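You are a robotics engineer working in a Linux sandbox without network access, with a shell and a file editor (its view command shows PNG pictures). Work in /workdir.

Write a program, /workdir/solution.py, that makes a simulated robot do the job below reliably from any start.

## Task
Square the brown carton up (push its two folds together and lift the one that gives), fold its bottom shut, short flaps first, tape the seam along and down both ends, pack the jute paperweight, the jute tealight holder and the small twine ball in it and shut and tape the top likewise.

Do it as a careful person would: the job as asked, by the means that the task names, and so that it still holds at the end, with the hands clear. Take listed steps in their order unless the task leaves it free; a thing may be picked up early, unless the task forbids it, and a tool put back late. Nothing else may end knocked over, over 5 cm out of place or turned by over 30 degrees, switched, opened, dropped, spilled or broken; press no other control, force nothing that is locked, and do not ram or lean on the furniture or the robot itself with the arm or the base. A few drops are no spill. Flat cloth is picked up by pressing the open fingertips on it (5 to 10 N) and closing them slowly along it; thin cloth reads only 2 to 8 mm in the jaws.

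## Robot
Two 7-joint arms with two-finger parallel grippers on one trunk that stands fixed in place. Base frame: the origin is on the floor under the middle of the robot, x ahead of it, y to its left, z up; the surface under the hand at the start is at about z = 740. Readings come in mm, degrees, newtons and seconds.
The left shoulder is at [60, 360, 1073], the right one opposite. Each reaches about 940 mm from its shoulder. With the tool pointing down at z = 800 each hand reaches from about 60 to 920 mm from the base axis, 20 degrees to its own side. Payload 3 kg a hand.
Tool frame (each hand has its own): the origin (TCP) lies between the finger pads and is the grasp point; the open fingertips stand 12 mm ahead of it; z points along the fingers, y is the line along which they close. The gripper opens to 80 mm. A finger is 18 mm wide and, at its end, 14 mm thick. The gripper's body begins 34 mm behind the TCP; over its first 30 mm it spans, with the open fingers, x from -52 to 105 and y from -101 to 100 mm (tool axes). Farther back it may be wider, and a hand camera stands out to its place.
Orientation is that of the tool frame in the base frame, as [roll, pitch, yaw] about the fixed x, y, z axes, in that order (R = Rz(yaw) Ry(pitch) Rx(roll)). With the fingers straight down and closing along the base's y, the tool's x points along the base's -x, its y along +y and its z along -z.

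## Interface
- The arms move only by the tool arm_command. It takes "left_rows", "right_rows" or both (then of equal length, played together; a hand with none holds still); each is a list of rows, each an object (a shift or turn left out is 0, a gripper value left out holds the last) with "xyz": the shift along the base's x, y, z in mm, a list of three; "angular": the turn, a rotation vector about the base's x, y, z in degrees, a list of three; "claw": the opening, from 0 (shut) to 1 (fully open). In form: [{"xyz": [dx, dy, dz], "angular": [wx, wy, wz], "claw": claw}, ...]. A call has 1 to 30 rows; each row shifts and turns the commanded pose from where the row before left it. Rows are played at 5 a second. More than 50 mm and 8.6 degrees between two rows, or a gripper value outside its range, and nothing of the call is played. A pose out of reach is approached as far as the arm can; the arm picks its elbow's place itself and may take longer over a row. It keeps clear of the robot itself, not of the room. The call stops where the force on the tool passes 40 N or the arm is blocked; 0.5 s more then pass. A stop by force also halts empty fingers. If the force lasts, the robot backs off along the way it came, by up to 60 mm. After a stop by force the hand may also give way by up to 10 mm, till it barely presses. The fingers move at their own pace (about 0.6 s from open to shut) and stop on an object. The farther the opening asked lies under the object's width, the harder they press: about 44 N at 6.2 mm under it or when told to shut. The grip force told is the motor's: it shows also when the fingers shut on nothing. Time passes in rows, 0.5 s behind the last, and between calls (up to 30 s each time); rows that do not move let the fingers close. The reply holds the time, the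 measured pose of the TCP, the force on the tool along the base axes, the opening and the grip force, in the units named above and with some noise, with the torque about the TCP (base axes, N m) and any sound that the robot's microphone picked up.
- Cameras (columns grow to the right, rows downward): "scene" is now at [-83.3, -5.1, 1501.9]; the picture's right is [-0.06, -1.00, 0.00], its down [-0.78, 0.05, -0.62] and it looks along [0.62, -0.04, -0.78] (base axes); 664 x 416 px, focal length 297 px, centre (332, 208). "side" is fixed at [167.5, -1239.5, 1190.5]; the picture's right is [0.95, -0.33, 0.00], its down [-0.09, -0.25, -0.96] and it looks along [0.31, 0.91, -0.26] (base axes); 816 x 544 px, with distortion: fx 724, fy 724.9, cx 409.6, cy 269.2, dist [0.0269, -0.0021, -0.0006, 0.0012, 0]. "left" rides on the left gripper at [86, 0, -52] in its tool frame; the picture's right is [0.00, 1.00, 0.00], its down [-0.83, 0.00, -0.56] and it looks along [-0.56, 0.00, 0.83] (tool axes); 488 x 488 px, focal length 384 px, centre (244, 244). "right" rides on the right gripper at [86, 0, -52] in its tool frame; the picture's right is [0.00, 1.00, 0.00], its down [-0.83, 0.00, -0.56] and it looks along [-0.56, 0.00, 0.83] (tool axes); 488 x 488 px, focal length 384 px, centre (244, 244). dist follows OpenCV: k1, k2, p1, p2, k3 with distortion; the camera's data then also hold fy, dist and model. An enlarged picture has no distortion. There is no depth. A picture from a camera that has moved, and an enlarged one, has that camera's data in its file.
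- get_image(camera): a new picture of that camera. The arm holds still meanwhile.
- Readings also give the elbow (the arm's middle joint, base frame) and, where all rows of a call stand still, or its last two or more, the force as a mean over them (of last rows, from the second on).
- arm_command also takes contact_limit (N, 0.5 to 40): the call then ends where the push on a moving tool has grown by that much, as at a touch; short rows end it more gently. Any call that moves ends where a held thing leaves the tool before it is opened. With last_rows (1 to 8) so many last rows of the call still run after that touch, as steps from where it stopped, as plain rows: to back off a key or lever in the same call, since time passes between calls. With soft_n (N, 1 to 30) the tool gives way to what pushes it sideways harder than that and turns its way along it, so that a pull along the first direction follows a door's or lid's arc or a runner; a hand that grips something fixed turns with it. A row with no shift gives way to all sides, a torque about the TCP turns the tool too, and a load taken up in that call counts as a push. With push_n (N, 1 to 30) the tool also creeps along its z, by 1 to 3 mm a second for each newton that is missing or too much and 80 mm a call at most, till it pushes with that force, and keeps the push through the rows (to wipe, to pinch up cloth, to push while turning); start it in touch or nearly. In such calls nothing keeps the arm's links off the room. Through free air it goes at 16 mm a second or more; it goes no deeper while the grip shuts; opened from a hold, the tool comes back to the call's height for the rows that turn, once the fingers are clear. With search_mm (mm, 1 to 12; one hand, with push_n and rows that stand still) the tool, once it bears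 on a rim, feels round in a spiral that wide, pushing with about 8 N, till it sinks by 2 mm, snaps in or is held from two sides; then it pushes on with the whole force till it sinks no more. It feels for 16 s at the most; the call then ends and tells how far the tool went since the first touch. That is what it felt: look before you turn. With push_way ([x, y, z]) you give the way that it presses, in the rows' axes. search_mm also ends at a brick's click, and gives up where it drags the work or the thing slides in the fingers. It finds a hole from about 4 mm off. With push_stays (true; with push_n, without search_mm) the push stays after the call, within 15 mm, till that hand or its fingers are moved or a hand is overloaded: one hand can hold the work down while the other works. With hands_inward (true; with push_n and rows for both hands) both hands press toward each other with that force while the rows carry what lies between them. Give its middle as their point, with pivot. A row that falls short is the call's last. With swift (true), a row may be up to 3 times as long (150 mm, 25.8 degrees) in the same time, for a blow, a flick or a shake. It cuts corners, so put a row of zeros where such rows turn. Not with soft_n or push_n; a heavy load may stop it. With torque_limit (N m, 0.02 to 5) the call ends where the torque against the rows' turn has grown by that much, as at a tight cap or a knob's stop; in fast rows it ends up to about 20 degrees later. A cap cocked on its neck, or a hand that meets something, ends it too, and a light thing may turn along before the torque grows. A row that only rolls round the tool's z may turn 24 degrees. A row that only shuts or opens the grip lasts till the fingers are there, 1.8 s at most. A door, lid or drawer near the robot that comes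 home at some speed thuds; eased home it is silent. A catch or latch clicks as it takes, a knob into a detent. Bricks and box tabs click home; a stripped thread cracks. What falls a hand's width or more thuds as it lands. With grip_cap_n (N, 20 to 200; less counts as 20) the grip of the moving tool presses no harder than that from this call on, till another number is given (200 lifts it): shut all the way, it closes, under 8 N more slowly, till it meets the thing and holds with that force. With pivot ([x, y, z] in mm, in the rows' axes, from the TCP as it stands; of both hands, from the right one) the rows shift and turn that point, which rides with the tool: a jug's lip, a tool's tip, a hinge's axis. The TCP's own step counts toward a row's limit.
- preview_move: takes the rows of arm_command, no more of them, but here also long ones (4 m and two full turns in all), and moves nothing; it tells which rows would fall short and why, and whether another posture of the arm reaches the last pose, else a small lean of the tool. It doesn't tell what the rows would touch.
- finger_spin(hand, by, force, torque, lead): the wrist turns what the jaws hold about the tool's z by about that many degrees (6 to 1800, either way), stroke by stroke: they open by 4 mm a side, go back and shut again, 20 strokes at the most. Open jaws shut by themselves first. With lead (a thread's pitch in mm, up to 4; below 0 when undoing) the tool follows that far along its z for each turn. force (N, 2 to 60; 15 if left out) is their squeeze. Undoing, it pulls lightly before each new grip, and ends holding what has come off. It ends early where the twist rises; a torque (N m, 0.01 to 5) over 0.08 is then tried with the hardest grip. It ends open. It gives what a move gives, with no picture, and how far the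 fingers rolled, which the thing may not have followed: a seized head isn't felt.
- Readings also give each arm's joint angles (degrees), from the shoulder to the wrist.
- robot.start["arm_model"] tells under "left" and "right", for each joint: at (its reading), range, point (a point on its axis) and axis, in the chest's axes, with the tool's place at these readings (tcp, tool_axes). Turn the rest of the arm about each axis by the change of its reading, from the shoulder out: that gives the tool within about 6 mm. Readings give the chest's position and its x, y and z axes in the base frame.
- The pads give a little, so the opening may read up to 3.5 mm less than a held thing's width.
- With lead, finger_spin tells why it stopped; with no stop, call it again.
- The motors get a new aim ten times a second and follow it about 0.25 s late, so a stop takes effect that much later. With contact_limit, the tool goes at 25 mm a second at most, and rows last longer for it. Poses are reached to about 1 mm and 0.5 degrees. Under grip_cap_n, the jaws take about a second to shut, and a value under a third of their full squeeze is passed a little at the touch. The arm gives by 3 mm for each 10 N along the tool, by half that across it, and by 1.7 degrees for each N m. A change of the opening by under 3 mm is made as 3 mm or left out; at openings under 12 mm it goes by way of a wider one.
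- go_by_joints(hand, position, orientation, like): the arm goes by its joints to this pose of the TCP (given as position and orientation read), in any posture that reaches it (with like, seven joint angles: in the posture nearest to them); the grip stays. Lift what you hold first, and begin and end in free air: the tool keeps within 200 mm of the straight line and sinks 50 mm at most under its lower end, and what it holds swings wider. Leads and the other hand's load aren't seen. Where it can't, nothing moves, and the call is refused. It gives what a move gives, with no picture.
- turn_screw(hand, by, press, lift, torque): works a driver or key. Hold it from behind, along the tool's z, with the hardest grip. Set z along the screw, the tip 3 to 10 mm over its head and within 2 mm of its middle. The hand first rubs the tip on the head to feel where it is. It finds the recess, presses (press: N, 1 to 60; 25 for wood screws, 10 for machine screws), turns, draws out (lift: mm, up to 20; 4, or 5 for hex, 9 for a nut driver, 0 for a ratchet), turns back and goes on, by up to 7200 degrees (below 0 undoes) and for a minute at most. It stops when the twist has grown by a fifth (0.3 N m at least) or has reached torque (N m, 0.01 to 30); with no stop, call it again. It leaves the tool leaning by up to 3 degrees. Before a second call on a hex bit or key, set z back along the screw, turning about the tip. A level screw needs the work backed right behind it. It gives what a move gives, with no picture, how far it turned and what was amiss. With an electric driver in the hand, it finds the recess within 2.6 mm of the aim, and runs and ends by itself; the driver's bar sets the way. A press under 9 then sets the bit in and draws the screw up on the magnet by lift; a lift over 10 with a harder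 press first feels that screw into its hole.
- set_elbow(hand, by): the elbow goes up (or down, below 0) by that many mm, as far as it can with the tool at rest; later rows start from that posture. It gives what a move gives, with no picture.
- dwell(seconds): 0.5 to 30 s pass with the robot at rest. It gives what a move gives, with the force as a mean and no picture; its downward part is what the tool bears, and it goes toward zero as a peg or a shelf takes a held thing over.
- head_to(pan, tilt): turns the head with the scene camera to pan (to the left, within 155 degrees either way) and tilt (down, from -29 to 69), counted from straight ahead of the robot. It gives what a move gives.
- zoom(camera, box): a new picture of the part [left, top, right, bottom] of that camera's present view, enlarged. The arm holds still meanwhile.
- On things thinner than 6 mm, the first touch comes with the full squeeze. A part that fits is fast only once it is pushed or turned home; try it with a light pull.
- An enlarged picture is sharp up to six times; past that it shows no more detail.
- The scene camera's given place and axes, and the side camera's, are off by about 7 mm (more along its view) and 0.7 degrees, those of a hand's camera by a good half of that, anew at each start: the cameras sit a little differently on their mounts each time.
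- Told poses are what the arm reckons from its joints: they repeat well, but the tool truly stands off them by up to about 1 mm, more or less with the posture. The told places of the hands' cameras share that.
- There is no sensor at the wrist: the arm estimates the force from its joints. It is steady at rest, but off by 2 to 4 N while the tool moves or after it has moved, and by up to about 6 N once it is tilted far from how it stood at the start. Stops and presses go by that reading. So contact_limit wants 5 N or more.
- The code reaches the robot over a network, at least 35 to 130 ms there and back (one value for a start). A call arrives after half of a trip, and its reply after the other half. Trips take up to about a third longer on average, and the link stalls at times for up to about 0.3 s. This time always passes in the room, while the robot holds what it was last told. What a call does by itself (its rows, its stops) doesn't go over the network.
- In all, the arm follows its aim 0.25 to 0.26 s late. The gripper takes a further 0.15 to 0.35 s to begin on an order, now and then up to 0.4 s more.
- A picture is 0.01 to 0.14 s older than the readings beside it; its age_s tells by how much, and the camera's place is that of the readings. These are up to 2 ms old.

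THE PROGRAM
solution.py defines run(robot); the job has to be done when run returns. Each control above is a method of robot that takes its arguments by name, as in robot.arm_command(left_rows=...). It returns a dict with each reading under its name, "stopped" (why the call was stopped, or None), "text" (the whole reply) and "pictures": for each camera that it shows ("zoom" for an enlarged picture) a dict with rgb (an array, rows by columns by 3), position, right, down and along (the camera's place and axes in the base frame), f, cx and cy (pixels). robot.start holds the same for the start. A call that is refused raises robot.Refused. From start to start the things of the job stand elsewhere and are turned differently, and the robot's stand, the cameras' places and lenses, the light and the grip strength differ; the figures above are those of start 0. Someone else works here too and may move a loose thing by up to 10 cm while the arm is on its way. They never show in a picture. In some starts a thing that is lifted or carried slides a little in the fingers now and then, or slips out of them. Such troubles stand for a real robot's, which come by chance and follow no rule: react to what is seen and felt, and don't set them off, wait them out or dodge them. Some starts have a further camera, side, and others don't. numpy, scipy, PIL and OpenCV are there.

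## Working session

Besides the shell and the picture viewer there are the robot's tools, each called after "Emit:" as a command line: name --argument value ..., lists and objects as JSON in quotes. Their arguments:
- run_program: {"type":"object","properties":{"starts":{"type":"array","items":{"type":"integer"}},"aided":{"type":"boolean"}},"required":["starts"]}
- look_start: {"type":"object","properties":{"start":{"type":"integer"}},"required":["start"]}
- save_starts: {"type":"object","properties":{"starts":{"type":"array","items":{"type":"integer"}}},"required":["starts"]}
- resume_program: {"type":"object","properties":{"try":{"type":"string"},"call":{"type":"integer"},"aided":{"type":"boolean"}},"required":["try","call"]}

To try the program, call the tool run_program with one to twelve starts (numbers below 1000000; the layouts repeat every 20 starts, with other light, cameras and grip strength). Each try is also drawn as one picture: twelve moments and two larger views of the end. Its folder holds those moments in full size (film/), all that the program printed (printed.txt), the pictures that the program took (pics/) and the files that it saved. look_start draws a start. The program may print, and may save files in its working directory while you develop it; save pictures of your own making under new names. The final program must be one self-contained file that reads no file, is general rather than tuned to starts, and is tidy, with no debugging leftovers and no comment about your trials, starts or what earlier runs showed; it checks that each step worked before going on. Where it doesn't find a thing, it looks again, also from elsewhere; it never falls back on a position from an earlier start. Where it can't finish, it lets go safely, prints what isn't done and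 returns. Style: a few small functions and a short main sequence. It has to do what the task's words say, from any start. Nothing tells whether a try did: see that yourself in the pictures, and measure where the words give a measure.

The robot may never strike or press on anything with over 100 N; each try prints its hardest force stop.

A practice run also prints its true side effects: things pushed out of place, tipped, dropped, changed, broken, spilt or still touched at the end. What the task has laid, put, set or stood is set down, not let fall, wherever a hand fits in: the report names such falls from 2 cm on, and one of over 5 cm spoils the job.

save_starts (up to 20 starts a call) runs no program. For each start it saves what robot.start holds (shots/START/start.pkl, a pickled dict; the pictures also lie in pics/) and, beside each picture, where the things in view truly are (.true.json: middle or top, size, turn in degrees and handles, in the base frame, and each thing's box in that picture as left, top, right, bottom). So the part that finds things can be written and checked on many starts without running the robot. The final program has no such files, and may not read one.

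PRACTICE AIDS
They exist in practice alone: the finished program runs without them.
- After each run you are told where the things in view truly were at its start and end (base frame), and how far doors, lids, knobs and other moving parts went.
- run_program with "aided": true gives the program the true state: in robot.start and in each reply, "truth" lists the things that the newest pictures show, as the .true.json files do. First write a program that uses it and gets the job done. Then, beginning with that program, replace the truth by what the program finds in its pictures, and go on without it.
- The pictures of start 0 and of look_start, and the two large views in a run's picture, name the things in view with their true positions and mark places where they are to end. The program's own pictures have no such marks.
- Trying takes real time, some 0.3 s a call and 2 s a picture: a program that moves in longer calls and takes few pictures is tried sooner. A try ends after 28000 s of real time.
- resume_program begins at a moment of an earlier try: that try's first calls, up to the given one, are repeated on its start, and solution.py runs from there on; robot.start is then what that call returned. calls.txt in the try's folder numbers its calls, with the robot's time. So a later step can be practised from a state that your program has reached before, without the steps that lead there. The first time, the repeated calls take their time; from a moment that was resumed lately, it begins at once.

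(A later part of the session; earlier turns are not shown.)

```bash
cd /workdir && wc -l final/*.py && cat final/c_steps.py
```

```text
  218 final/a_core.py
  175 final/b_eyes.py
  125 final/b_fit.py
  509 final/c_steps.py
   39 final/d_job.py
   75 final/shim.py
    5 final/z_aided.py
   21 final/z_exp.py
   10 final/z_main.py
    5 final/z_res.py
 1182 total


# ---------------------------------------------------------------- squaring the carton up

def fold_finger(side, u, height, slant, deeper=0):
    """Fingers whose inner sides touch a fold of the flat carton, leaning outwards by `slant`."""
    along, inward = lean(-Z, -side * X, slant), lean(-side * X, Z, slant)
    return tool(vec(u, 0, height) + (deeper - TIP) * along - 9 * inward, along, -X)


def on_folds(flat, angle, tilt, corner, left_slant, right_slant, overlap):
    """Both hands on the folds of a tube opened by `angle`, tilted on its lower right `corner`."""
    left = vec(corner, 0, 3) - LONG * lean(X, Z, -tilt)
    right = vec(corner, 0, 3) + SHORT * lean(X, Z, angle - tilt)
    return {LEFT: flat @ fold_finger(-1, left[0], left[2] + 3, left_slant, 3),
            RIGHT: flat @ fold_finger(1, right[0], right[2] + 1, right_slant, overlap)}


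OPENING = [(20, 0, 128, 3, 5, 7), (30, 2, 138, 8, 8, 7), (45, 7, 158, 15, 11, 7), (60, 15, 180, 20, 15, 7),
           (75, 20, 190, 22, 15, 7), (90, 25, 200, 25, 15, 7), (105, 30, 200, 30, 15, 7), (122, 35, 200, 39, 15, 7)]
EASING = [(112, 26, 200, 35, 13, 14), (105, 20, 200, 32, 10, 18), (98, 14, 200, 30, 6, 20), (91, 8, 200, 27, 3, 20),
          (84, 3, 200, 24, 0, 20), (78, 1.5, 200, 20, 0, 20), (68, 1.5, 200, 20, 0, 20)]
STANDING_JOINTS = [40, 10, 40, 124, -80, 75, -60]


def slide_clear(arms, eyes):
    """Slide the flat carton under the fingertips till both its folds can be reached."""
    def pressing(side, height):
        return tool(vec(10 + 100 * side, 0, height + TIP), -Z, side * X)

    for _ in range(4):
        flat, goal = eyes.flat(), eyes.flat_place
        move, turn = step_between(flat @ shift(85), goal @ shift(85))
        if abs(move[0]) < 15 and abs(move[1]) < 12 and abs(turn[2]) < 3:
            return flat
        arms.move(both(flat, pressing, 260), jaws=60)
        arms.move(both(flat, pressing, 60))
        arms.move(both(flat, pressing, 20), contact_limit=12)
        arms.settle()
        for hand in HANDS:
            arms.press(hand, -Z, 3)
        path = [blend(flat, goal, share) @ np.linalg.inv(flat) for share in np.linspace(0, 1, 7)[1:]]
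        arms.move(*({hand: moved @ arms.aim[hand] for hand in HANDS} for moved in path), step=8, turn=2)
        arms.rise(60, *HANDS)
        arms.park(LEFT)
        arms.rise(240, RIGHT)
        eyes.carton = goal
    raise Trouble("the flat carton did not slide clear")


def crack_open(arms, flat):
    """Push the folds of the flat carton together and lift the right one, which gives."""
    def at_folds(height):
        return {LEFT: flat @ fold_finger(-1, -128, height + 1, -5), RIGHT: flat @ fold_finger(1, 297, height + 2, 0)}

    def squeeze(force, lift, rows):
        arms.move({LEFT: arms.aim[LEFT], RIGHT: shift(z=lift) @ arms.aim[RIGHT]},
                  step=lift / rows + 0.001, hands_inward=True, push_n=force)

    arms.move(at_folds(240), jaws=64)
    arms.move(at_folds(70))
    arms.settle()
    require(not arms.move(at_folds(0), contact_limit=10), "something was in the way at the folds")
    for force in (12, 18, 22, 26, 30, 30):
        squeeze(force, 3, 6)
    squeeze(20, 30, 10)


def follow_folds(arms, flat, stages, **pace):
    """Lead the folds through stages; a jolt that stops the arms once is gone through."""
    for stage in stages:
        try:
            arms.move(on_folds(flat, *stage), **pace)
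        except Trouble:
            arms.move(on_folds(flat, *stage), **pace)


def square_up(arms, eyes):
    """Open the carton into a tube, bend its creases past square and turn its bottom to the left hand."""
    def beside(hands, gap, height):
        return {hand: rigid(SIDE[hand] * gap * flat[:3, 0] + height * Z) @ hands[hand] for hand in HANDS}

    if eyes.touched:
        eyes.lying()
    stages = [stage for stage in OPENING if stage[0] > eyes.angle]
    if eyes.angle < 12:
        flat = slide_clear(arms, eyes)
        eyes.touched = True
        crack_open(arms, flat)
    else:
        flat = eyes.carton @ shift(120 - stages[0][2])
        hands = on_folds(eyes.carton, eyes.angle, 1.5, 120, 20, 0, 12)
        arms.move(beside(hands, 14, 250), beside(hands, 14, 2), jaws=64)
    turned = place(flat[0, 3], eyes.flat_place[1, 3] - 200, TABLE, -105) @ shift(-200)
    eyes.carton, eyes.angle = flat @ shift(60), 45
    follow_folds(arms, flat, stages, step=4, turn=2)
    arms.move(*(on_folds(blend(flat, turned, share), *OPENING[-1]) for share in (0.33, 0.67, 1)), step=6, turn=2)
    arms.wait(8)
    follow_folds(arms, turned, EASING, step=8, turn=4)
    arms.go(LEFT, beside(arms.aim, 20, 50)[LEFT])
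    arms.park(LEFT)
    arms.go(RIGHT, on_folds(turned, 88, 0, 140, 0, 0, 24)[RIGHT], step=8)
    arms.go(RIGHT, beside(arms.aim, 30, 40)[RIGHT])
    eyes.carton, eyes.angle = turned @ shift(25), 75
    eyes.lying()
    require(eyes.angle > 55, "the carton did not open")


def stand_up(arms, eyes):
    """Take the lying tube by its left bottom flap and tip it on end, at the work place."""
    lying, wall, edge = eyes.lying(), lean(X, Z, eyes.angle), shift(y=136)
    pinch = tool(vec(-121.5, -125, 2) + 95 * wall, lean(Y, -wall, 20), wall)
    clear, goal = lying @ pinch @ shift(z=-50), eyes.work @ shift(-85 * wall[0], -85 * wall[2], 0)
    arms.grip(40, LEFT)
    arms.swing(LEFT, shift(z=200) @ clear, STANDING_JOINTS)
    arms.go(LEFT, clear)
    require(not arms.go(LEFT, lying @ pinch, contact_limit=8), "the hand met the carton")
    arms.grip(0, LEFT)
    require(arms.width(LEFT) > 0.5, "the left bottom flap was missed")
    arms.go(LEFT, *(shift(z=18 * share) @ blend(lying @ edge, goal, share) @ spin(X, -90 * share)
                    @ np.linalg.inv(edge) @ pinch for share in np.linspace(0, 1, 19)[1:]), step=25)
    arms.settle(LEFT)
    arms.press(LEFT, -Z, 2)
    arms.grip(32, LEFT)
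    arms.rise(50, LEFT)
    arms.park(LEFT)
    eyes.carton = shift(z=RIM_BOTTOM - TABLE) @ eyes.work
    eyes.open_box(RIGHT, bend=30)


def flap_pinch(side, angle, height):
    """Fingers from above on a short flap of the standing tube."""
    return tool(vec(121.5 * side, 0, height), -Z, -lean(X, Y, angle))


def set_square(arms, eyes):
    """Take both short flaps and set the standing tube down square at the work place."""
    tube = eyes.open_box(RIGHT, bend=30)
    goal = shift(z=RIM_BOTTOM - TABLE) @ eyes.work
    arms.move(both(tube, flap_pinch, eyes.angle, 160), jaws=40)
    arms.move(both(tube, flap_pinch, eyes.angle, 62), step=20)
    arms.grip(0, *HANDS)
    require(min(map(arms.width, HANDS)) > 0.5, "a short flap was missed")
    arms.move(both(tube, flap_pinch, eyes.angle, 67), both(goal, flap_pinch, 90, 67),
              both(goal, flap_pinch, 90, 62), step=15, turn=4)
    arms.grip(32, *HANDS)
    arms.move(both(goal, flap_pinch, 90, 160))
    eyes.carton, eyes.angle = goal, 90
    eyes.open_box(bend=30)
    require(abs(eyes.angle - 90) < 9, "the carton is not square")
    eyes.angle = 90


# ---------------------------------------------------------------- folding the flaps

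def short_finger(side, u, height):
    """An open hand, straight down, with its inner fingertip `u` from the middle."""
    return tool(vec(side * (u + 47), 22, height + TIP), -Z, -Y)


def long_pinch(side, angle, back=0):
    """The left hand on the near long flap's corner or the right on the far one's, folded by `angle`."""
    flap = lean(Z, -side * Y, angle)
    along = lean(-flap, -side * X, 62)
    return tool(vec(108 * side, 87 * side, 0) + 66 * flap - back * along, along, side * flap - X)


def fingertips(point, along, camera):
    """A leaning hand whose lowest fingertip edge is at `point`."""
    return tool(point + 9 * np.hypot(*along[:2]) * Z - TIP * along, along, camera)


def fold_short_flaps(arms, box):
    """Bend both short flaps well past flat at once, so that they stay nearly shut."""
    def fingers(*path):
        return (both(box, short_finger, u, height) for u, height in path)

    arms.move(*fingers((150, 146)), jaws=80)
    arms.move(*fingers((145, 58)))
    arms.move(*fingers((128, 58), (110, 56), (90, 50), (76, 40), (68, 21), (66, -4), (68, -19), (74, -33)), step=8)
    arms.wait(10)
    arms.move(*fingers((66, -4), (66, 41)), step=15)
    arms.move(*fingers((120, 166)))


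def fold_long_flaps(arms, box, start):
    """Fold the long flaps in from the angle `start`; the near one leads, so as to keep the short ones down."""
    def holding(height, v=-26):
        return box @ fingertips(vec(0, v, height), lean(-Z, -Y, 30), -Y)

    def pinch(hand):
        arms.go(hand, box @ long_pinch(SIDE[hand], start), step=20)
        arms.grip(0, hand)
        require(arms.width(hand) > 0.5, "a long flap was missed")

    def fold(hand, first, last):
        arms.go(hand, *(box @ long_pinch(SIDE[hand], angle) for angle in np.linspace(first, last, 15)[1:]))

    arms.go(LEFT, box @ long_pinch(-1, start, 70), jaws=32 + start)
    arms.go(RIGHT, holding(130), jaws=80)
    arms.go(RIGHT, holding(30), holding(-6), step=20)
    pinch(LEFT)
    fold(LEFT, start, 38)
    arms.go(RIGHT, holding(30, -12), holding(140, 0), box @ short_finger(1, 150, 190))
    arms.go(RIGHT, box @ long_pinch(1, start, 70), jaws=32 + start)
    pinch(RIGHT)
    fold(LEFT, 38, 60)
    fold(RIGHT, start, 60)
    arms.move(*(both(box, long_pinch, angle) for angle in (65, 70, 75)))
    arms.wait(6)
    arms.move(*(both(box, long_pinch, angle) for angle in range(70, 44, -5)))
    arms.grip(16, *HANDS)
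    arms.move(both(box, long_pinch, 45, 50), both(shift(z=80) @ box, long_pinch, 45, 130))
    arms.park(RIGHT)


def set_creases(arms, box):
    """Keep both long flaps pressed shut for a while, so that they spring back less."""
    def straddling(height):
        return box @ fingertips(vec(-35, 0, height), lean(-Z, X, 20), -X)

    arms.go(LEFT, straddling(150), straddling(70), jaws=76)
    arms.go(LEFT, straddling(-3), step=8)
    arms.wait(10)
    arms.go(LEFT, straddling(130), step=20)


def shut(arms, eyes):
    """Fold the flaps in, short ones first; a second go takes the long ones as they stand."""
    if eyes.flaps is None:
        fold_short_flaps(arms, eyes.open_box())
        eyes.flaps = 0
    box = eyes.shut_box()
    if eyes.flaps < 35:
        start, eyes.flaps = eyes.flaps * (eyes.flaps > 12), 25
        fold_long_flaps(arms, box, start)
    eyes.flaps = 50
    set_creases(arms, box)
    eyes.shut_box()
    require(eyes.flaps > 38, "the long flaps stand up")


# ---------------------------------------------------------------- taping

GUN_GRIP = tool(2.5 * Z, lean(-Z, X, 19.5), -X)
ROLLER_IN_HAND = np.linalg.inv(GUN_GRIP) @ rigid(ROLLER)
STRIP = [(u, 0, 2) for u in range(10, 120, 20)] + [(END, 0, -depth) for depth in (12, 30, 50)]
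CROSSWISE_JOINTS, ASKEW_JOINTS = [55, 5, 10, 130, -95, 35, -145], [30, 20, 10, 115, 90, 28, -20]


def roller(u, height, slope, v=0):
    """The hand that has the gun's roller at (u, v, height), its handle `slope` over the seam."""
    x, y = lean(-X, -Z, slope), lean(-X, Z, 90 - slope)
    return rigid((u, v, height), np.column_stack([x, y, Y])) @ np.linalg.inv(ROLLER_IN_HAND)


def near_flap_finger(angle, gap):
    """The open left hand astride the near crease, its upper pad on the flap, which is folded by `angle`."""
    pad = vec(-30, -86, gap + 1.5) + 38 * lean(Z, Y, angle)
    return tool(pad, lean(-Z, lean(Y, X, 18), 48), lean(X, -Y, 18)) @ shift(0, 40, -TIP)


def grasp_gun(arms, grip, width=22, force=200):
    """Take the gun from above where it is `width` wide."""
    arms.go(RIGHT, shift(z=100) @ grip, jaws=width + 22)
    require(not arms.go(RIGHT, shift(z=4) @ grip, contact_limit=10), "the hand met the gun")
    arms.go(RIGHT, grip)
    arms.grip(0, RIGHT, force=force)
    arms.wait()
    require(abs(arms.width(RIGHT) / width - 1) < 0.12, "the gun was missed")


def release_gun(arms):
    arms.grip(min(80, arms.width(RIGHT) + 22), RIGHT)
    arms.rise(100, RIGHT)
    arms.go(RIGHT, place(*arms.aim[RIGHT][:3, 3] + (60, 0, 50), 20) @ tool(0 * Z, -Z, -X))


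def drag_gun(arms, gun, home):
    """Drag the gun to its place and turn it, by a quarter at most, the way it lay there."""
    turn = np.clip(yaw_of(np.linalg.inv(gun) @ home), -90, 90)
    way = np.sign(np.cos(np.radians(yaw_of(gun) + turn / 2 - 20)))
    grip = tool(vec(-25, 0, 2.5), lean(-Z, -X, 20 * gun[0, 0]), -way * X)
    grasp_gun(arms, gun @ grip)
    arms.go(RIGHT, shift(z=4) @ gun @ grip, place(*home[:3, 3] + 4 * Z, yaw_of(gun) + turn) @ grip, step=15, turn=5)
    release_gun(arms)


def right_gun(arms, gun, home):
    """Lift the overturned gun by the end of its handle, so that it hangs, and lay it down on its other side."""
    def on_nose(frame, way, angle, tilt):
        return frame @ tool(vec(182, 0, 2.5) + 280 * lean(-X, Z, angle), lean(-Z, X, tilt), -way * X)

    goal = home @ place(50, 0, 0, -30)
    above = shift(z=50) @ on_nose(goal, -1, 75, 35)
    grasp_gun(arms, on_nose(gun, 1, 0, -15), force=20)
    arms.go(RIGHT, *(on_nose(gun, 1, angle, -15) for angle in range(10, 71, 10)), shift(z=50) @ on_nose(gun, 1, 75, 0),
            place(*above[:3, 3], 60) @ tool(0 * Z, -Z, -X), above)
    arms.go(RIGHT, *(on_nose(goal, -1, angle, angle / 2) for angle in range(70, -1, -10)), step=20)
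    release_gun(arms)


def topple_gun(arms, gun, home):
    """Take the gun, which stands on edge, by its roll, bring it to its place and tip it over there."""
    grip = tool(vec(62, 0, 62), -Z, -X)
    over_home = rigid(carried(home, vec(62, 0, 70)), (gun @ grip)[:3, :3])
    grasp_gun(arms, gun @ grip, width=55)
    arms.go(RIGHT, shift(z=8) @ gun @ grip, over_home, over_home @ spin(X, 40), step=15, turn=5)
    release_gun(arms)


def gun_at_home(arms, eyes):
    """The gun's pose, after bringing it back to its place if it has fallen or been moved."""
    for _ in range(6):
        gun, shape = eyes.gun()
        move, turn = map(np.linalg.norm, step_between(gun, eyes.gun_home))
        if shape is ON_EDGE:
            topple_gun(arms, gun, eyes.gun_home)
        elif move > 35 or turn > 20:
            drag_gun(arms, gun, eyes.gun_home)
        elif shape is OVERTURNED:
            right_gun(arms, gun, eyes.gun_home)
        else:
            return gun
    raise Trouble("the gun did not get back to its place")


def hold_shut(arms, box):
    """Shut the near long flap with the left hand and bear on it, so that the carton stays put."""
    arms.grip(80, LEFT)
    arms.swing(LEFT, box @ near_flap_finger(48, 170), ASKEW_JOINTS if box[0, 0] < -0.4 else CROSSWISE_JOINTS)
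    arms.go(LEFT, box @ near_flap_finger(48, 40))
    arms.settle(LEFT)
    arms.go(LEFT, *(box @ near_flap_finger(angle, 0) for angle in range(50, 91, 10)), step=10)
    arms.press(LEFT, -Z, 5.5)


def lay_tape(arms, box):
    """Roll up the left end, along the seam and down the right end, and cut the tape there."""
    def roll(*path, **options):
        arms.go(RIGHT, *(box @ roller(*stage) for stage in path), **options)

    def press(way, give):
        arms.settle(RIGHT)
        start = (np.linalg.inv(box) @ arms.aim[RIGHT] @ ROLLER_IN_HAND)[:3, 3]
        depth = arms.press(RIGHT, box[:3, :3] @ way, give, ROLLER_IN_HAND[:3, 3])
        return start + depth * way

    roll((230, 120, 60), (60, 85, 80, 10), (-160, 80, 84, 10), (-165, 20, 84), (-150, -46, 84))
    arms.settle(RIGHT)
    roll((-143, -46, 84))
    u = press(X, 7.5)[0]
    roll((u, -4, 84), step=6)
    roll((-143, 10, 84), (-143, 75, 84, 10), (-104, 75, 84, 17), step=20)
    arms.settle(RIGHT)
    roll((-104, 45, 84, 9), (-104, 19, 84), step=8)
    height = 19 - arms.press(RIGHT, -Z, 3)
    roll((-90, height, 80), (118, height, 80), step=8)
    roll((124, 20, 80), *((144, 20, slope) for slope in range(80, 13, -11)), (144, -5, 14), step=20)
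    u = press(-X, 3)[0]
    roll((u, -46, 14), step=6)
    arms.heard = ""
    roll((u + 3, -46, 25), (u + 5, -46, 36), (u + 6, -46, 47))
    for depth in range(0, 20, 3):
        roll((u + 5 - depth, -46, 58))
        if "snap" in arms.heard:
            break
    roll((190, -46, 58), step=10)
    require("snap" in arms.heard, "the tape was not cut")


def put_gun_back(arms, box, grip):
    """Carry the gun over the carton's right end and lay it down at its place."""
    arms.settle(RIGHT)
    if arms.holds(RIGHT):
        arms.rise(max(0, box[2, 3] + 280 - arms.aim[RIGHT][2, 3]), RIGHT, exact=False)
        arms.go(RIGHT, box @ roller(260, 110, 64), exact=False)
        arms.go(RIGHT, shift(z=150) @ grip, shift(z=25) @ grip)
        arms.go(RIGHT, grip, contact_limit=12)
        arms.grip(44, RIGHT)
        arms.rise(100, RIGHT)
    arms.park(RIGHT)


def flank_finger(side, reach):
    """Open fingers along a long wall: the left hand's on the near one, the right's on the far one."""
    return fingertips(vec(0, side * (reach + 9), -35), lean(-Z, -side * Y, 10), side * Y)


def turn_to(arms, eyes, yaw):
    """Turn the carton on the table between both hands, unless it already points that way."""
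    box = eyes.shut_box()
    goal = shift(25 * (yaw < -90)) @ place(*eyes.work[:2, 3], box[2, 3], yaw)
    if abs(yaw_of(np.linalg.inv(goal) @ box)) < 20:
        return box
    arms.park(LEFT)
    above = shift(z=1080 - box[2, 3]) @ box
    arms.go(RIGHT, above @ tool(vec(250, 130, 0), -Z, X))
    arms.move(both(above, flank_finger, 130))
    arms.move(both(shift(z=70) @ box, flank_finger, 120), both(box, flank_finger, 110), jaws=80)
    arms.settle()
    arms.move(*(both(blend(box, goal, share), flank_finger, FLANK - 1.5) for share in np.linspace(0, 1, 13)),
              step=10, turn=4)
    arms.move(both(goal, flank_finger, 120), both(shift(z=70) @ goal, flank_finger, 130))
    arms.park(LEFT)
    arms.park(RIGHT)
    eyes.carton = goal
    return eyes.shut_box()


def tape(arms, eyes):
    """Tape the seam; a carton too far off for the gun to cross it is turned askew meanwhile."""
    box = turn_to(arms, eyes, np.interp(eyes.work[0, 3], [500, 505, 545, 585], [-90, -130, -147, -157]))
    grip = gun_at_home(arms, eyes) @ GUN_GRIP
    grasp_gun(arms, grip)
    hold_shut(arms, box)
    try:
        arms.go(RIGHT, shift(z=150) @ grip)
        lay_tape(arms, box)
    finally:
        for _ in range(2):
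            with suppress(Trouble):
                put_gun_back(arms, box, eyes.gun_home @ GUN_GRIP)
        arms.go(LEFT, box @ near_flap_finger(90, 20), box @ shift(-20, -40) @ near_flap_finger(90, 170))
        arms.park(LEFT)
        eyes.flaps = 70
    require(not arms.holds(RIGHT), "the gun was not put down")
    require(eyes.tape_on(turn_to(arms, eyes, -90), STRIP), "the tape has a gap")


# ---------------------------------------------------------------- turning the carton over

def end_finger(side, reach, height, roll):
    """Fingertips on an end wall; the camera is down at a roll of 180 and up at 0."""
    slant = 13 * np.cos(np.radians(roll))
    along, camera = lean(-side * X, -Z, slant), lean(Z, -side * X, slant)
    tips = tool(9 * abs(along[2]) * side * X - TIP * along, along, camera)
    return shift(side * reach, 0, height) @ spin(X, roll) @ tips


def turn_over(arms, eyes):
    """Take the carton between the fingertips of both hands and roll it upright."""
    start, goal = shift(z=TABLE - RIM_BOTTOM) @ eyes.shut_box(), eyes.work

    def carrying(share):
        height = np.interp(share, [0, 0.15, 0.75, 1], [105, 185, 185, 94])
        return both(blend(start, goal, min(1, 2 * share)), end_finger, 119, height, 180 * (1 - share))

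    arms.move(both(start, short_finger, 210, 320), jaws=40)
    arms.move(both(start, end_finger, 175, 200, 180), both(start, end_finger, 135, 130, 180),
              both(start, end_finger, 135, 105, 180))
    arms.settle()
    arms.move(carrying(0), step=4)
    arms.move(*map(carrying, np.linspace(0, 1, 21)[1:]), step=20)
    arms.move(both(goal, end_finger, 119, 86, 0), both(goal, end_finger, 135, 86, 0), step=4)
    arms.move(both(goal, end_finger, 175, 220, 0), both(goal, short_finger, 210, 320))
    arms.park(*HANDS)
    eyes.carton, eyes.flaps = shift(z=RIM_TOP - TABLE) @ goal, None
    tail = [(END, 0, TABLE - RIM_TOP + height) for height in (14, 32)]
    require(eyes.tape_on(eyes.open_box(), tail), "the taped bottom is not down")


# ---------------------------------------------------------------- packing

FLOOR = 748.0 - RIM_TOP
THINGS = {PAPERWEIGHT: -1, HOLDER: 1, BALL: 0}      # the end of the carton that each goes to
GRIP_HEIGHT = 28


def inside(u, height, roll=0):
    """The left hand in the open carton, `height` over its floor; the lean keeps the wrist off the flaps."""
    return shift(u, 21, FLOOR + height) @ spin(Y, -roll) @ tool(vec(0, 0, 0), lean(-Z, -Y, 5), -Y)


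def pack(arms, eyes, thing):
    """Set a thing down in the carton, as near its end of it as the hand fits; to reach far the hand leans."""
    end, box, spot = THINGS[thing], eyes.open_box(), eyes.thing(thing)
    slant = np.interp(np.linalg.norm(spot[:2, 3] - LEFT_SHOULDER), [750, 870], [-5, 30])
    grip = spot @ tool(GRIP_HEIGHT * Z, lean(-Z, X, slant), -X)
    arms.go(LEFT, shift(z=130) @ grip, jaws=80)
    require(not arms.go(LEFT, grip, contact_limit=10), f"the hand met something beside the {thing.name}")
    arms.grip(0, LEFT, force=25)
    require(25 < arms.width(LEFT) < 70, f"the {thing.name} was missed")
    try:
        arms.go(LEFT, shift(z=210) @ grip, box @ inside(0, 240))
        arms.settle(LEFT)
        arms.go(LEFT, box @ inside(0, 60), box @ inside(20 * end, GRIP_HEIGHT + 11 + slant / 2), step=20)
        arms.press(LEFT, -Z, 2.5)
        require(arms.width(LEFT) > 25, f"the {thing.name} slipped out")
    except Trouble:
        hand = arms.pose(LEFT)
        eyes.things[thing] = place(*hand[:2, 3], TABLE + 5, 0)
        if np.any(abs((np.linalg.inv(box) @ hand)[:2, 3]) > (100, 65)):
            raise
    arms.grip(62, LEFT)
    arms.go(LEFT, box @ inside(18 * end, 62), box @ inside(0, 70), box @ inside(0, 260))


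def push_aside(arms, eyes, thing):
    """Push a packed thing on to its end of the carton with the back of a finger."""
    box, end = eyes.carton, THINGS[thing]
    entry, roll = (-30, -13) if end > 0 else (26, 7)
    arms.go(LEFT, box @ inside(0, 260), box @ inside(0, 70), jaws=0)
    arms.go(LEFT, box @ inside(entry, 60, roll), box @ inside(entry, 42, roll),
            box @ inside(-19 * end, 28), box @ inside(2 * end, 28, min(0, 10 * end)), step=6, turn=3)
    arms.grip(80, LEFT)
    require(arms.width(LEFT) > 70, f"the {thing.name} did not make room")
    arms.grip(60, LEFT)
    arms.go(LEFT, box @ inside(0, 70), box @ inside(0, 260))
```

```bash
cd /workdir && cat final/a_core.py final/d_job.py final/z_main.py
```

```text
"""Square a flat carton up, shut and tape its bottom, pack three things, shut and tape its top.

Poses are 4 x 4 matrices in mm. A carton's frame has x along its seam (to the robot's right),
y across it (away from the robot) and z up. The gun's has its origin where the handle is gripped,
x along the handle to the roller and z up when it lies on the table.
"""
from contextlib import suppress
from functools import partial

import cv2
import numpy as np
from scipy.optimize import least_squares
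from scipy.spatial.transform import Rotation

X, Y, Z = np.eye(3)
LEFT, RIGHT = HANDS = ("left", "right")
SIDE = {LEFT: -1, RIGHT: 1}

TABLE = 740.0
LONG, SHORT, WALL, FLAP = 240.0, 170.0, 101.0, 85.0
END, FLANK = 123.5, 88.5                    # from the carton's middle to its outer faces
RIM_BOTTOM, RIM_TOP = 927.0, 843.5          # height of the long flaps' creases, on end and upright
GUN_HEIGHT = TABLE + 30.5                   # of the gun's middle when it lies on the table
ROLLER = np.array([182.0, -33.0, 0.0])      # in the gun's frame
TIP = 12.0                                  # of the fingers, ahead of the TCP
LEFT_SHOULDER = 60.0, 360.0


class Trouble(Exception):
    """A step did not go as it should."""


def require(condition, complaint):
    if not condition:
        raise Trouble(complaint)


# ---------------------------------------------------------------- geometry

def vec(*values):
    return np.array(values, float)


def unit(vector):
    return vector / np.linalg.norm(vector)


def lean(start, towards, degrees):
    """The direction `start`, turned by some degrees towards another at right angles to it."""
    return start * np.cos(np.radians(degrees)) + towards * np.sin(np.radians(degrees))


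def rigid(point=(0, 0, 0), rotation=np.eye(3)):
    pose = np.eye(4)
    pose[:3, :3], pose[:3, 3] = rotation, point
    return pose


def shift(x=0, y=0, z=0):
    return rigid((x, y, z))


def spin(axis, degrees):
    return rigid(rotation=Rotation.from_rotvec(axis * degrees, degrees=True).as_matrix())


def place(x, y, z, yaw):
    return shift(x, y, z) @ spin(Z, yaw)


def carried(pose, points):
    return points @ pose[:3, :3].T + pose[:3, 3]


def yaw_of(pose):
    return np.degrees(np.arctan2(pose[1, 0], pose[0, 0]))


def tool(point, along, camera):
    """A hand with its TCP at `point`, its fingers `along` and its camera towards `camera`."""
    camera = unit(camera - along * (camera @ along))
    return rigid(point, np.column_stack([camera, np.cross(along, camera), along]))


def step_between(start, end):
    """The shift and the rotation vector (degrees) from one pose to another."""
    turn = Rotation.from_matrix(end[:3, :3] @ start[:3, :3].T)
    return end[:3, 3] - start[:3, 3], turn.as_rotvec(degrees=True)


def blend(start, end, share):
    move, turn = step_between(start, end)
    return rigid(start[:3, 3] + move * share, spin(turn, share)[:3, :3] @ start[:3, :3])


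def both(frame, pose_of, *values, **named):
    """One pose for each hand, from a function of the hand's side."""
    return {hand: frame @ pose_of(SIDE[hand], *values, **named) for hand in HANDS}


# ---------------------------------------------------------------- the arms

PARKED = {hand: tool(vec(350, -600 * SIDE[hand], 1080), -Z, -X) for hand in HANDS}
PARKED_JOINTS = [-13, -33, -25, 148, -15, 63, -27]


class Arms:
    """The robot, moved by absolute poses."""

    def __init__(self, robot):
        self.robot, self.readings, self.aim, self.heard = robot, dict(robot.start), {}, ""
        self.settle()

    def call(self, control, **arguments):
        try:
            reply = getattr(self.robot, control)(**arguments)
        except self.robot.Refused as refusal:
            raise Trouble(f"a move was refused ({refusal})") from None
        self.readings.update(reply)
        self.heard += reply["text"].partition("heard:")[2].partition("\n")[0]
        return reply

    def pose(self, hand):
        turn = Rotation.from_euler("xyz", self.readings[hand + "_orientation"], degrees=True)
        return rigid(self.readings[hand + "_position"], turn.as_matrix())

    def force(self, hand):
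        return vec(*self.readings[hand + "_force"])

    def width(self, hand):
        return self.readings[hand + "_gripper_width"]

    def holds(self, hand):
        return self.width(hand) > 15 and self.readings[hand + "_gripper_force"] > 8

    def wait(self, seconds=0.5):
        self.call("dwell", seconds=seconds)

    def settle(self, *hands):
        """Take the measured poses as the aims; only right for hands that touch nothing."""
        self.wait()
        self.aim.update({hand: self.pose(hand) for hand in hands or HANDS})

    def grip(self, opening, *hands, force=200):
        rows = {hand + "_rows": [{"claw": opening / 80}] for hand in hands}
        require(any(not self.call("arm_command", **rows, grip_cap_n=force)["stopped"] for _ in range(2)),
                "the jaws were stopped")

    def move(self, *stages, step=40, turn=7, jaws=None, exact=True, **options):
        """Go in straight lines through stages, each {hand: pose}, by `step` mm a row at most.

        Low over the table a hand sinks so slowly that it cannot strike hard.
        """
        aims, rows = dict(self.aim), []
        for stage in stages:
            steps = {hand: step_between(aims[hand], pose) for hand, pose in stage.items()}
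            count = int(np.ceil(max(max(np.linalg.norm(move) / step, np.linalg.norm(by) / turn, 0.1,
                                        -move[2] / 14 * (stage[hand][2, 3] < 1030))
                                    for hand, (move, by) in steps.items())))
            rows += [{hand: {"xyz": (move / count).tolist(), "angular": (by / count).tolist()}
                      for hand, (move, by) in steps.items()}] * count
            aims.update(stage)
        hands = [hand for hand in HANDS if any(hand in stage for stage in stages)]
        claw = {} if jaws is None else {"claw": jaws / 80}
        for first in range(0, len(rows), 30):
            played = {hand + "_rows": [{**row.get(hand, {}), **claw} for row in rows[first:first + 30]]
                      for hand in hands}
            stopped = self.call("arm_command", **played, **options)["stopped"]
            if stopped:
                break
        if stopped or "push_n" in options:
            aims.update({hand: self.pose(hand) for hand in hands})
        self.aim = aims
        require(not stopped or "contact_limit" in options, f"the arm was stopped ({stopped})")
        for hand in hands:
            move, by = map(np.linalg.norm, step_between(self.aim[hand], self.pose(hand)))
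            require(move < 15 and by < 8 or not exact, f"the {hand} hand fell short")
        return stopped

    def go(self, hand, *poses, **options):
        return self.move(*({hand: pose} for pose in poses), **options)

    def rise(self, height, *hands, **options):
        self.move({hand: shift(z=height) @ self.aim[hand] for hand in hands}, **options)

    def press(self, hand, way, give, point=(0, 0, 0), reach=32):
        """Push along `way` till a point that rides with the tool lags by `give` mm or lags no further.

        The arm's lag tells small forces better than the force reading does. Returns how far the aim went.
        """
        start, depth, lags = self.aim[hand], 0.0, [0, 0]
        while True:
            lags.append(way @ ((self.aim[hand] - self.pose(hand)) @ vec(*point, 1))[:3])
            if lags[-1] > give - 0.5 or give / 2 < lags[-1] < lags[-3] + 0.4:
                return depth
            depth += give - lags[-1]
            require(depth < reach, f"the {hand} hand met nothing to press on")
            self.go(hand, *[rigid(way * depth) @ start] * 3, step=3)

    def swing(self, hand, pose, joints):
        """Go to a pose in free air, in the posture nearest to `joints`; where refused, come nearer first."""
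        angles = Rotation.from_matrix(pose[:3, :3]).as_euler("xyz", degrees=True)
        for _ in range(3):
            with suppress(Trouble):
                self.call("go_by_joints", hand=hand, position=pose[:3, 3].tolist(),
                          orientation=angles.tolist(), like=joints)
                self.aim[hand] = self.pose(hand)
                break
            self.go(hand, blend(self.aim[hand], pose, 0.5), exact=False)
        self.go(hand, pose)

    def park(self, *hands):
        """Go straight up over everything on the table, then aside."""
        hands = [hand for hand in hands if np.linalg.norm(self.aim[hand] - PARKED[hand]) > 10]
        for hand in hands:
            self.rise(max(0, 1080 - self.aim[hand][2, 3]), hand, exact=False)
        for hand in hands:
            self.swing(hand, PARKED[hand], PARKED_JOINTS)


# ---------------------------------------------------------------- the job

STEPS = [("find the things", lambda arms, eyes: eyes.survey()),
         ("square the carton up", square_up), ("stand it on end", stand_up), ("set it square", set_square),
         ("fold its bottom shut", shut), ("tape its bottom", tape), ("put the gun back", gun_at_home),
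         ("turn the carton over", turn_over),
         ("pack the paperweight", partial(pack, thing=PAPERWEIGHT)),
         ("push it aside", partial(push_aside, thing=PAPERWEIGHT)),
         ("pack the tealight holder", partial(pack, thing=HOLDER)),
         ("push it aside", partial(push_aside, thing=HOLDER)),
         ("pack the twine ball", partial(pack, thing=BALL)),
         ("fold the top shut", shut), ("tape the top", tape), ("put the gun back", gun_at_home)]


def let_go(arms):
    """Set down what a hand holds, open the hands, draw them back and park them."""
    for hand in (RIGHT, LEFT):
        with suppress(Trouble):
            arms.settle(hand)
            if arms.holds(hand) and arms.aim[hand][2, 3] > TABLE + 45:
                arms.rise(TABLE + 30 - arms.aim[hand][2, 3], hand, contact_limit=8)
        with suppress(Trouble):
            arms.grip(min(80, arms.width(hand) + 16), hand)
            arms.go(hand, arms.aim[hand] @ shift(z=-30))
        with suppress(Trouble):
            arms.park(hand)


def attempt(arms, eyes, step):
    for _ in range(3):
        try:
            step(arms, eyes)
            return True
        except Trouble as trouble:
            print(f"Trouble: {trouble}.")
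            let_go(arms)
    return False


def run(robot):
    arms = Arms(robot)
    eyes = Eyes(arms)
    for number, (_, step) in enumerate(STEPS):
        if not attempt(arms, eyes, step):
            print("Not done:", ", ".join(name for name, _ in STEPS[number:]))
            return
    print("The carton is packed, shut and taped.")
```

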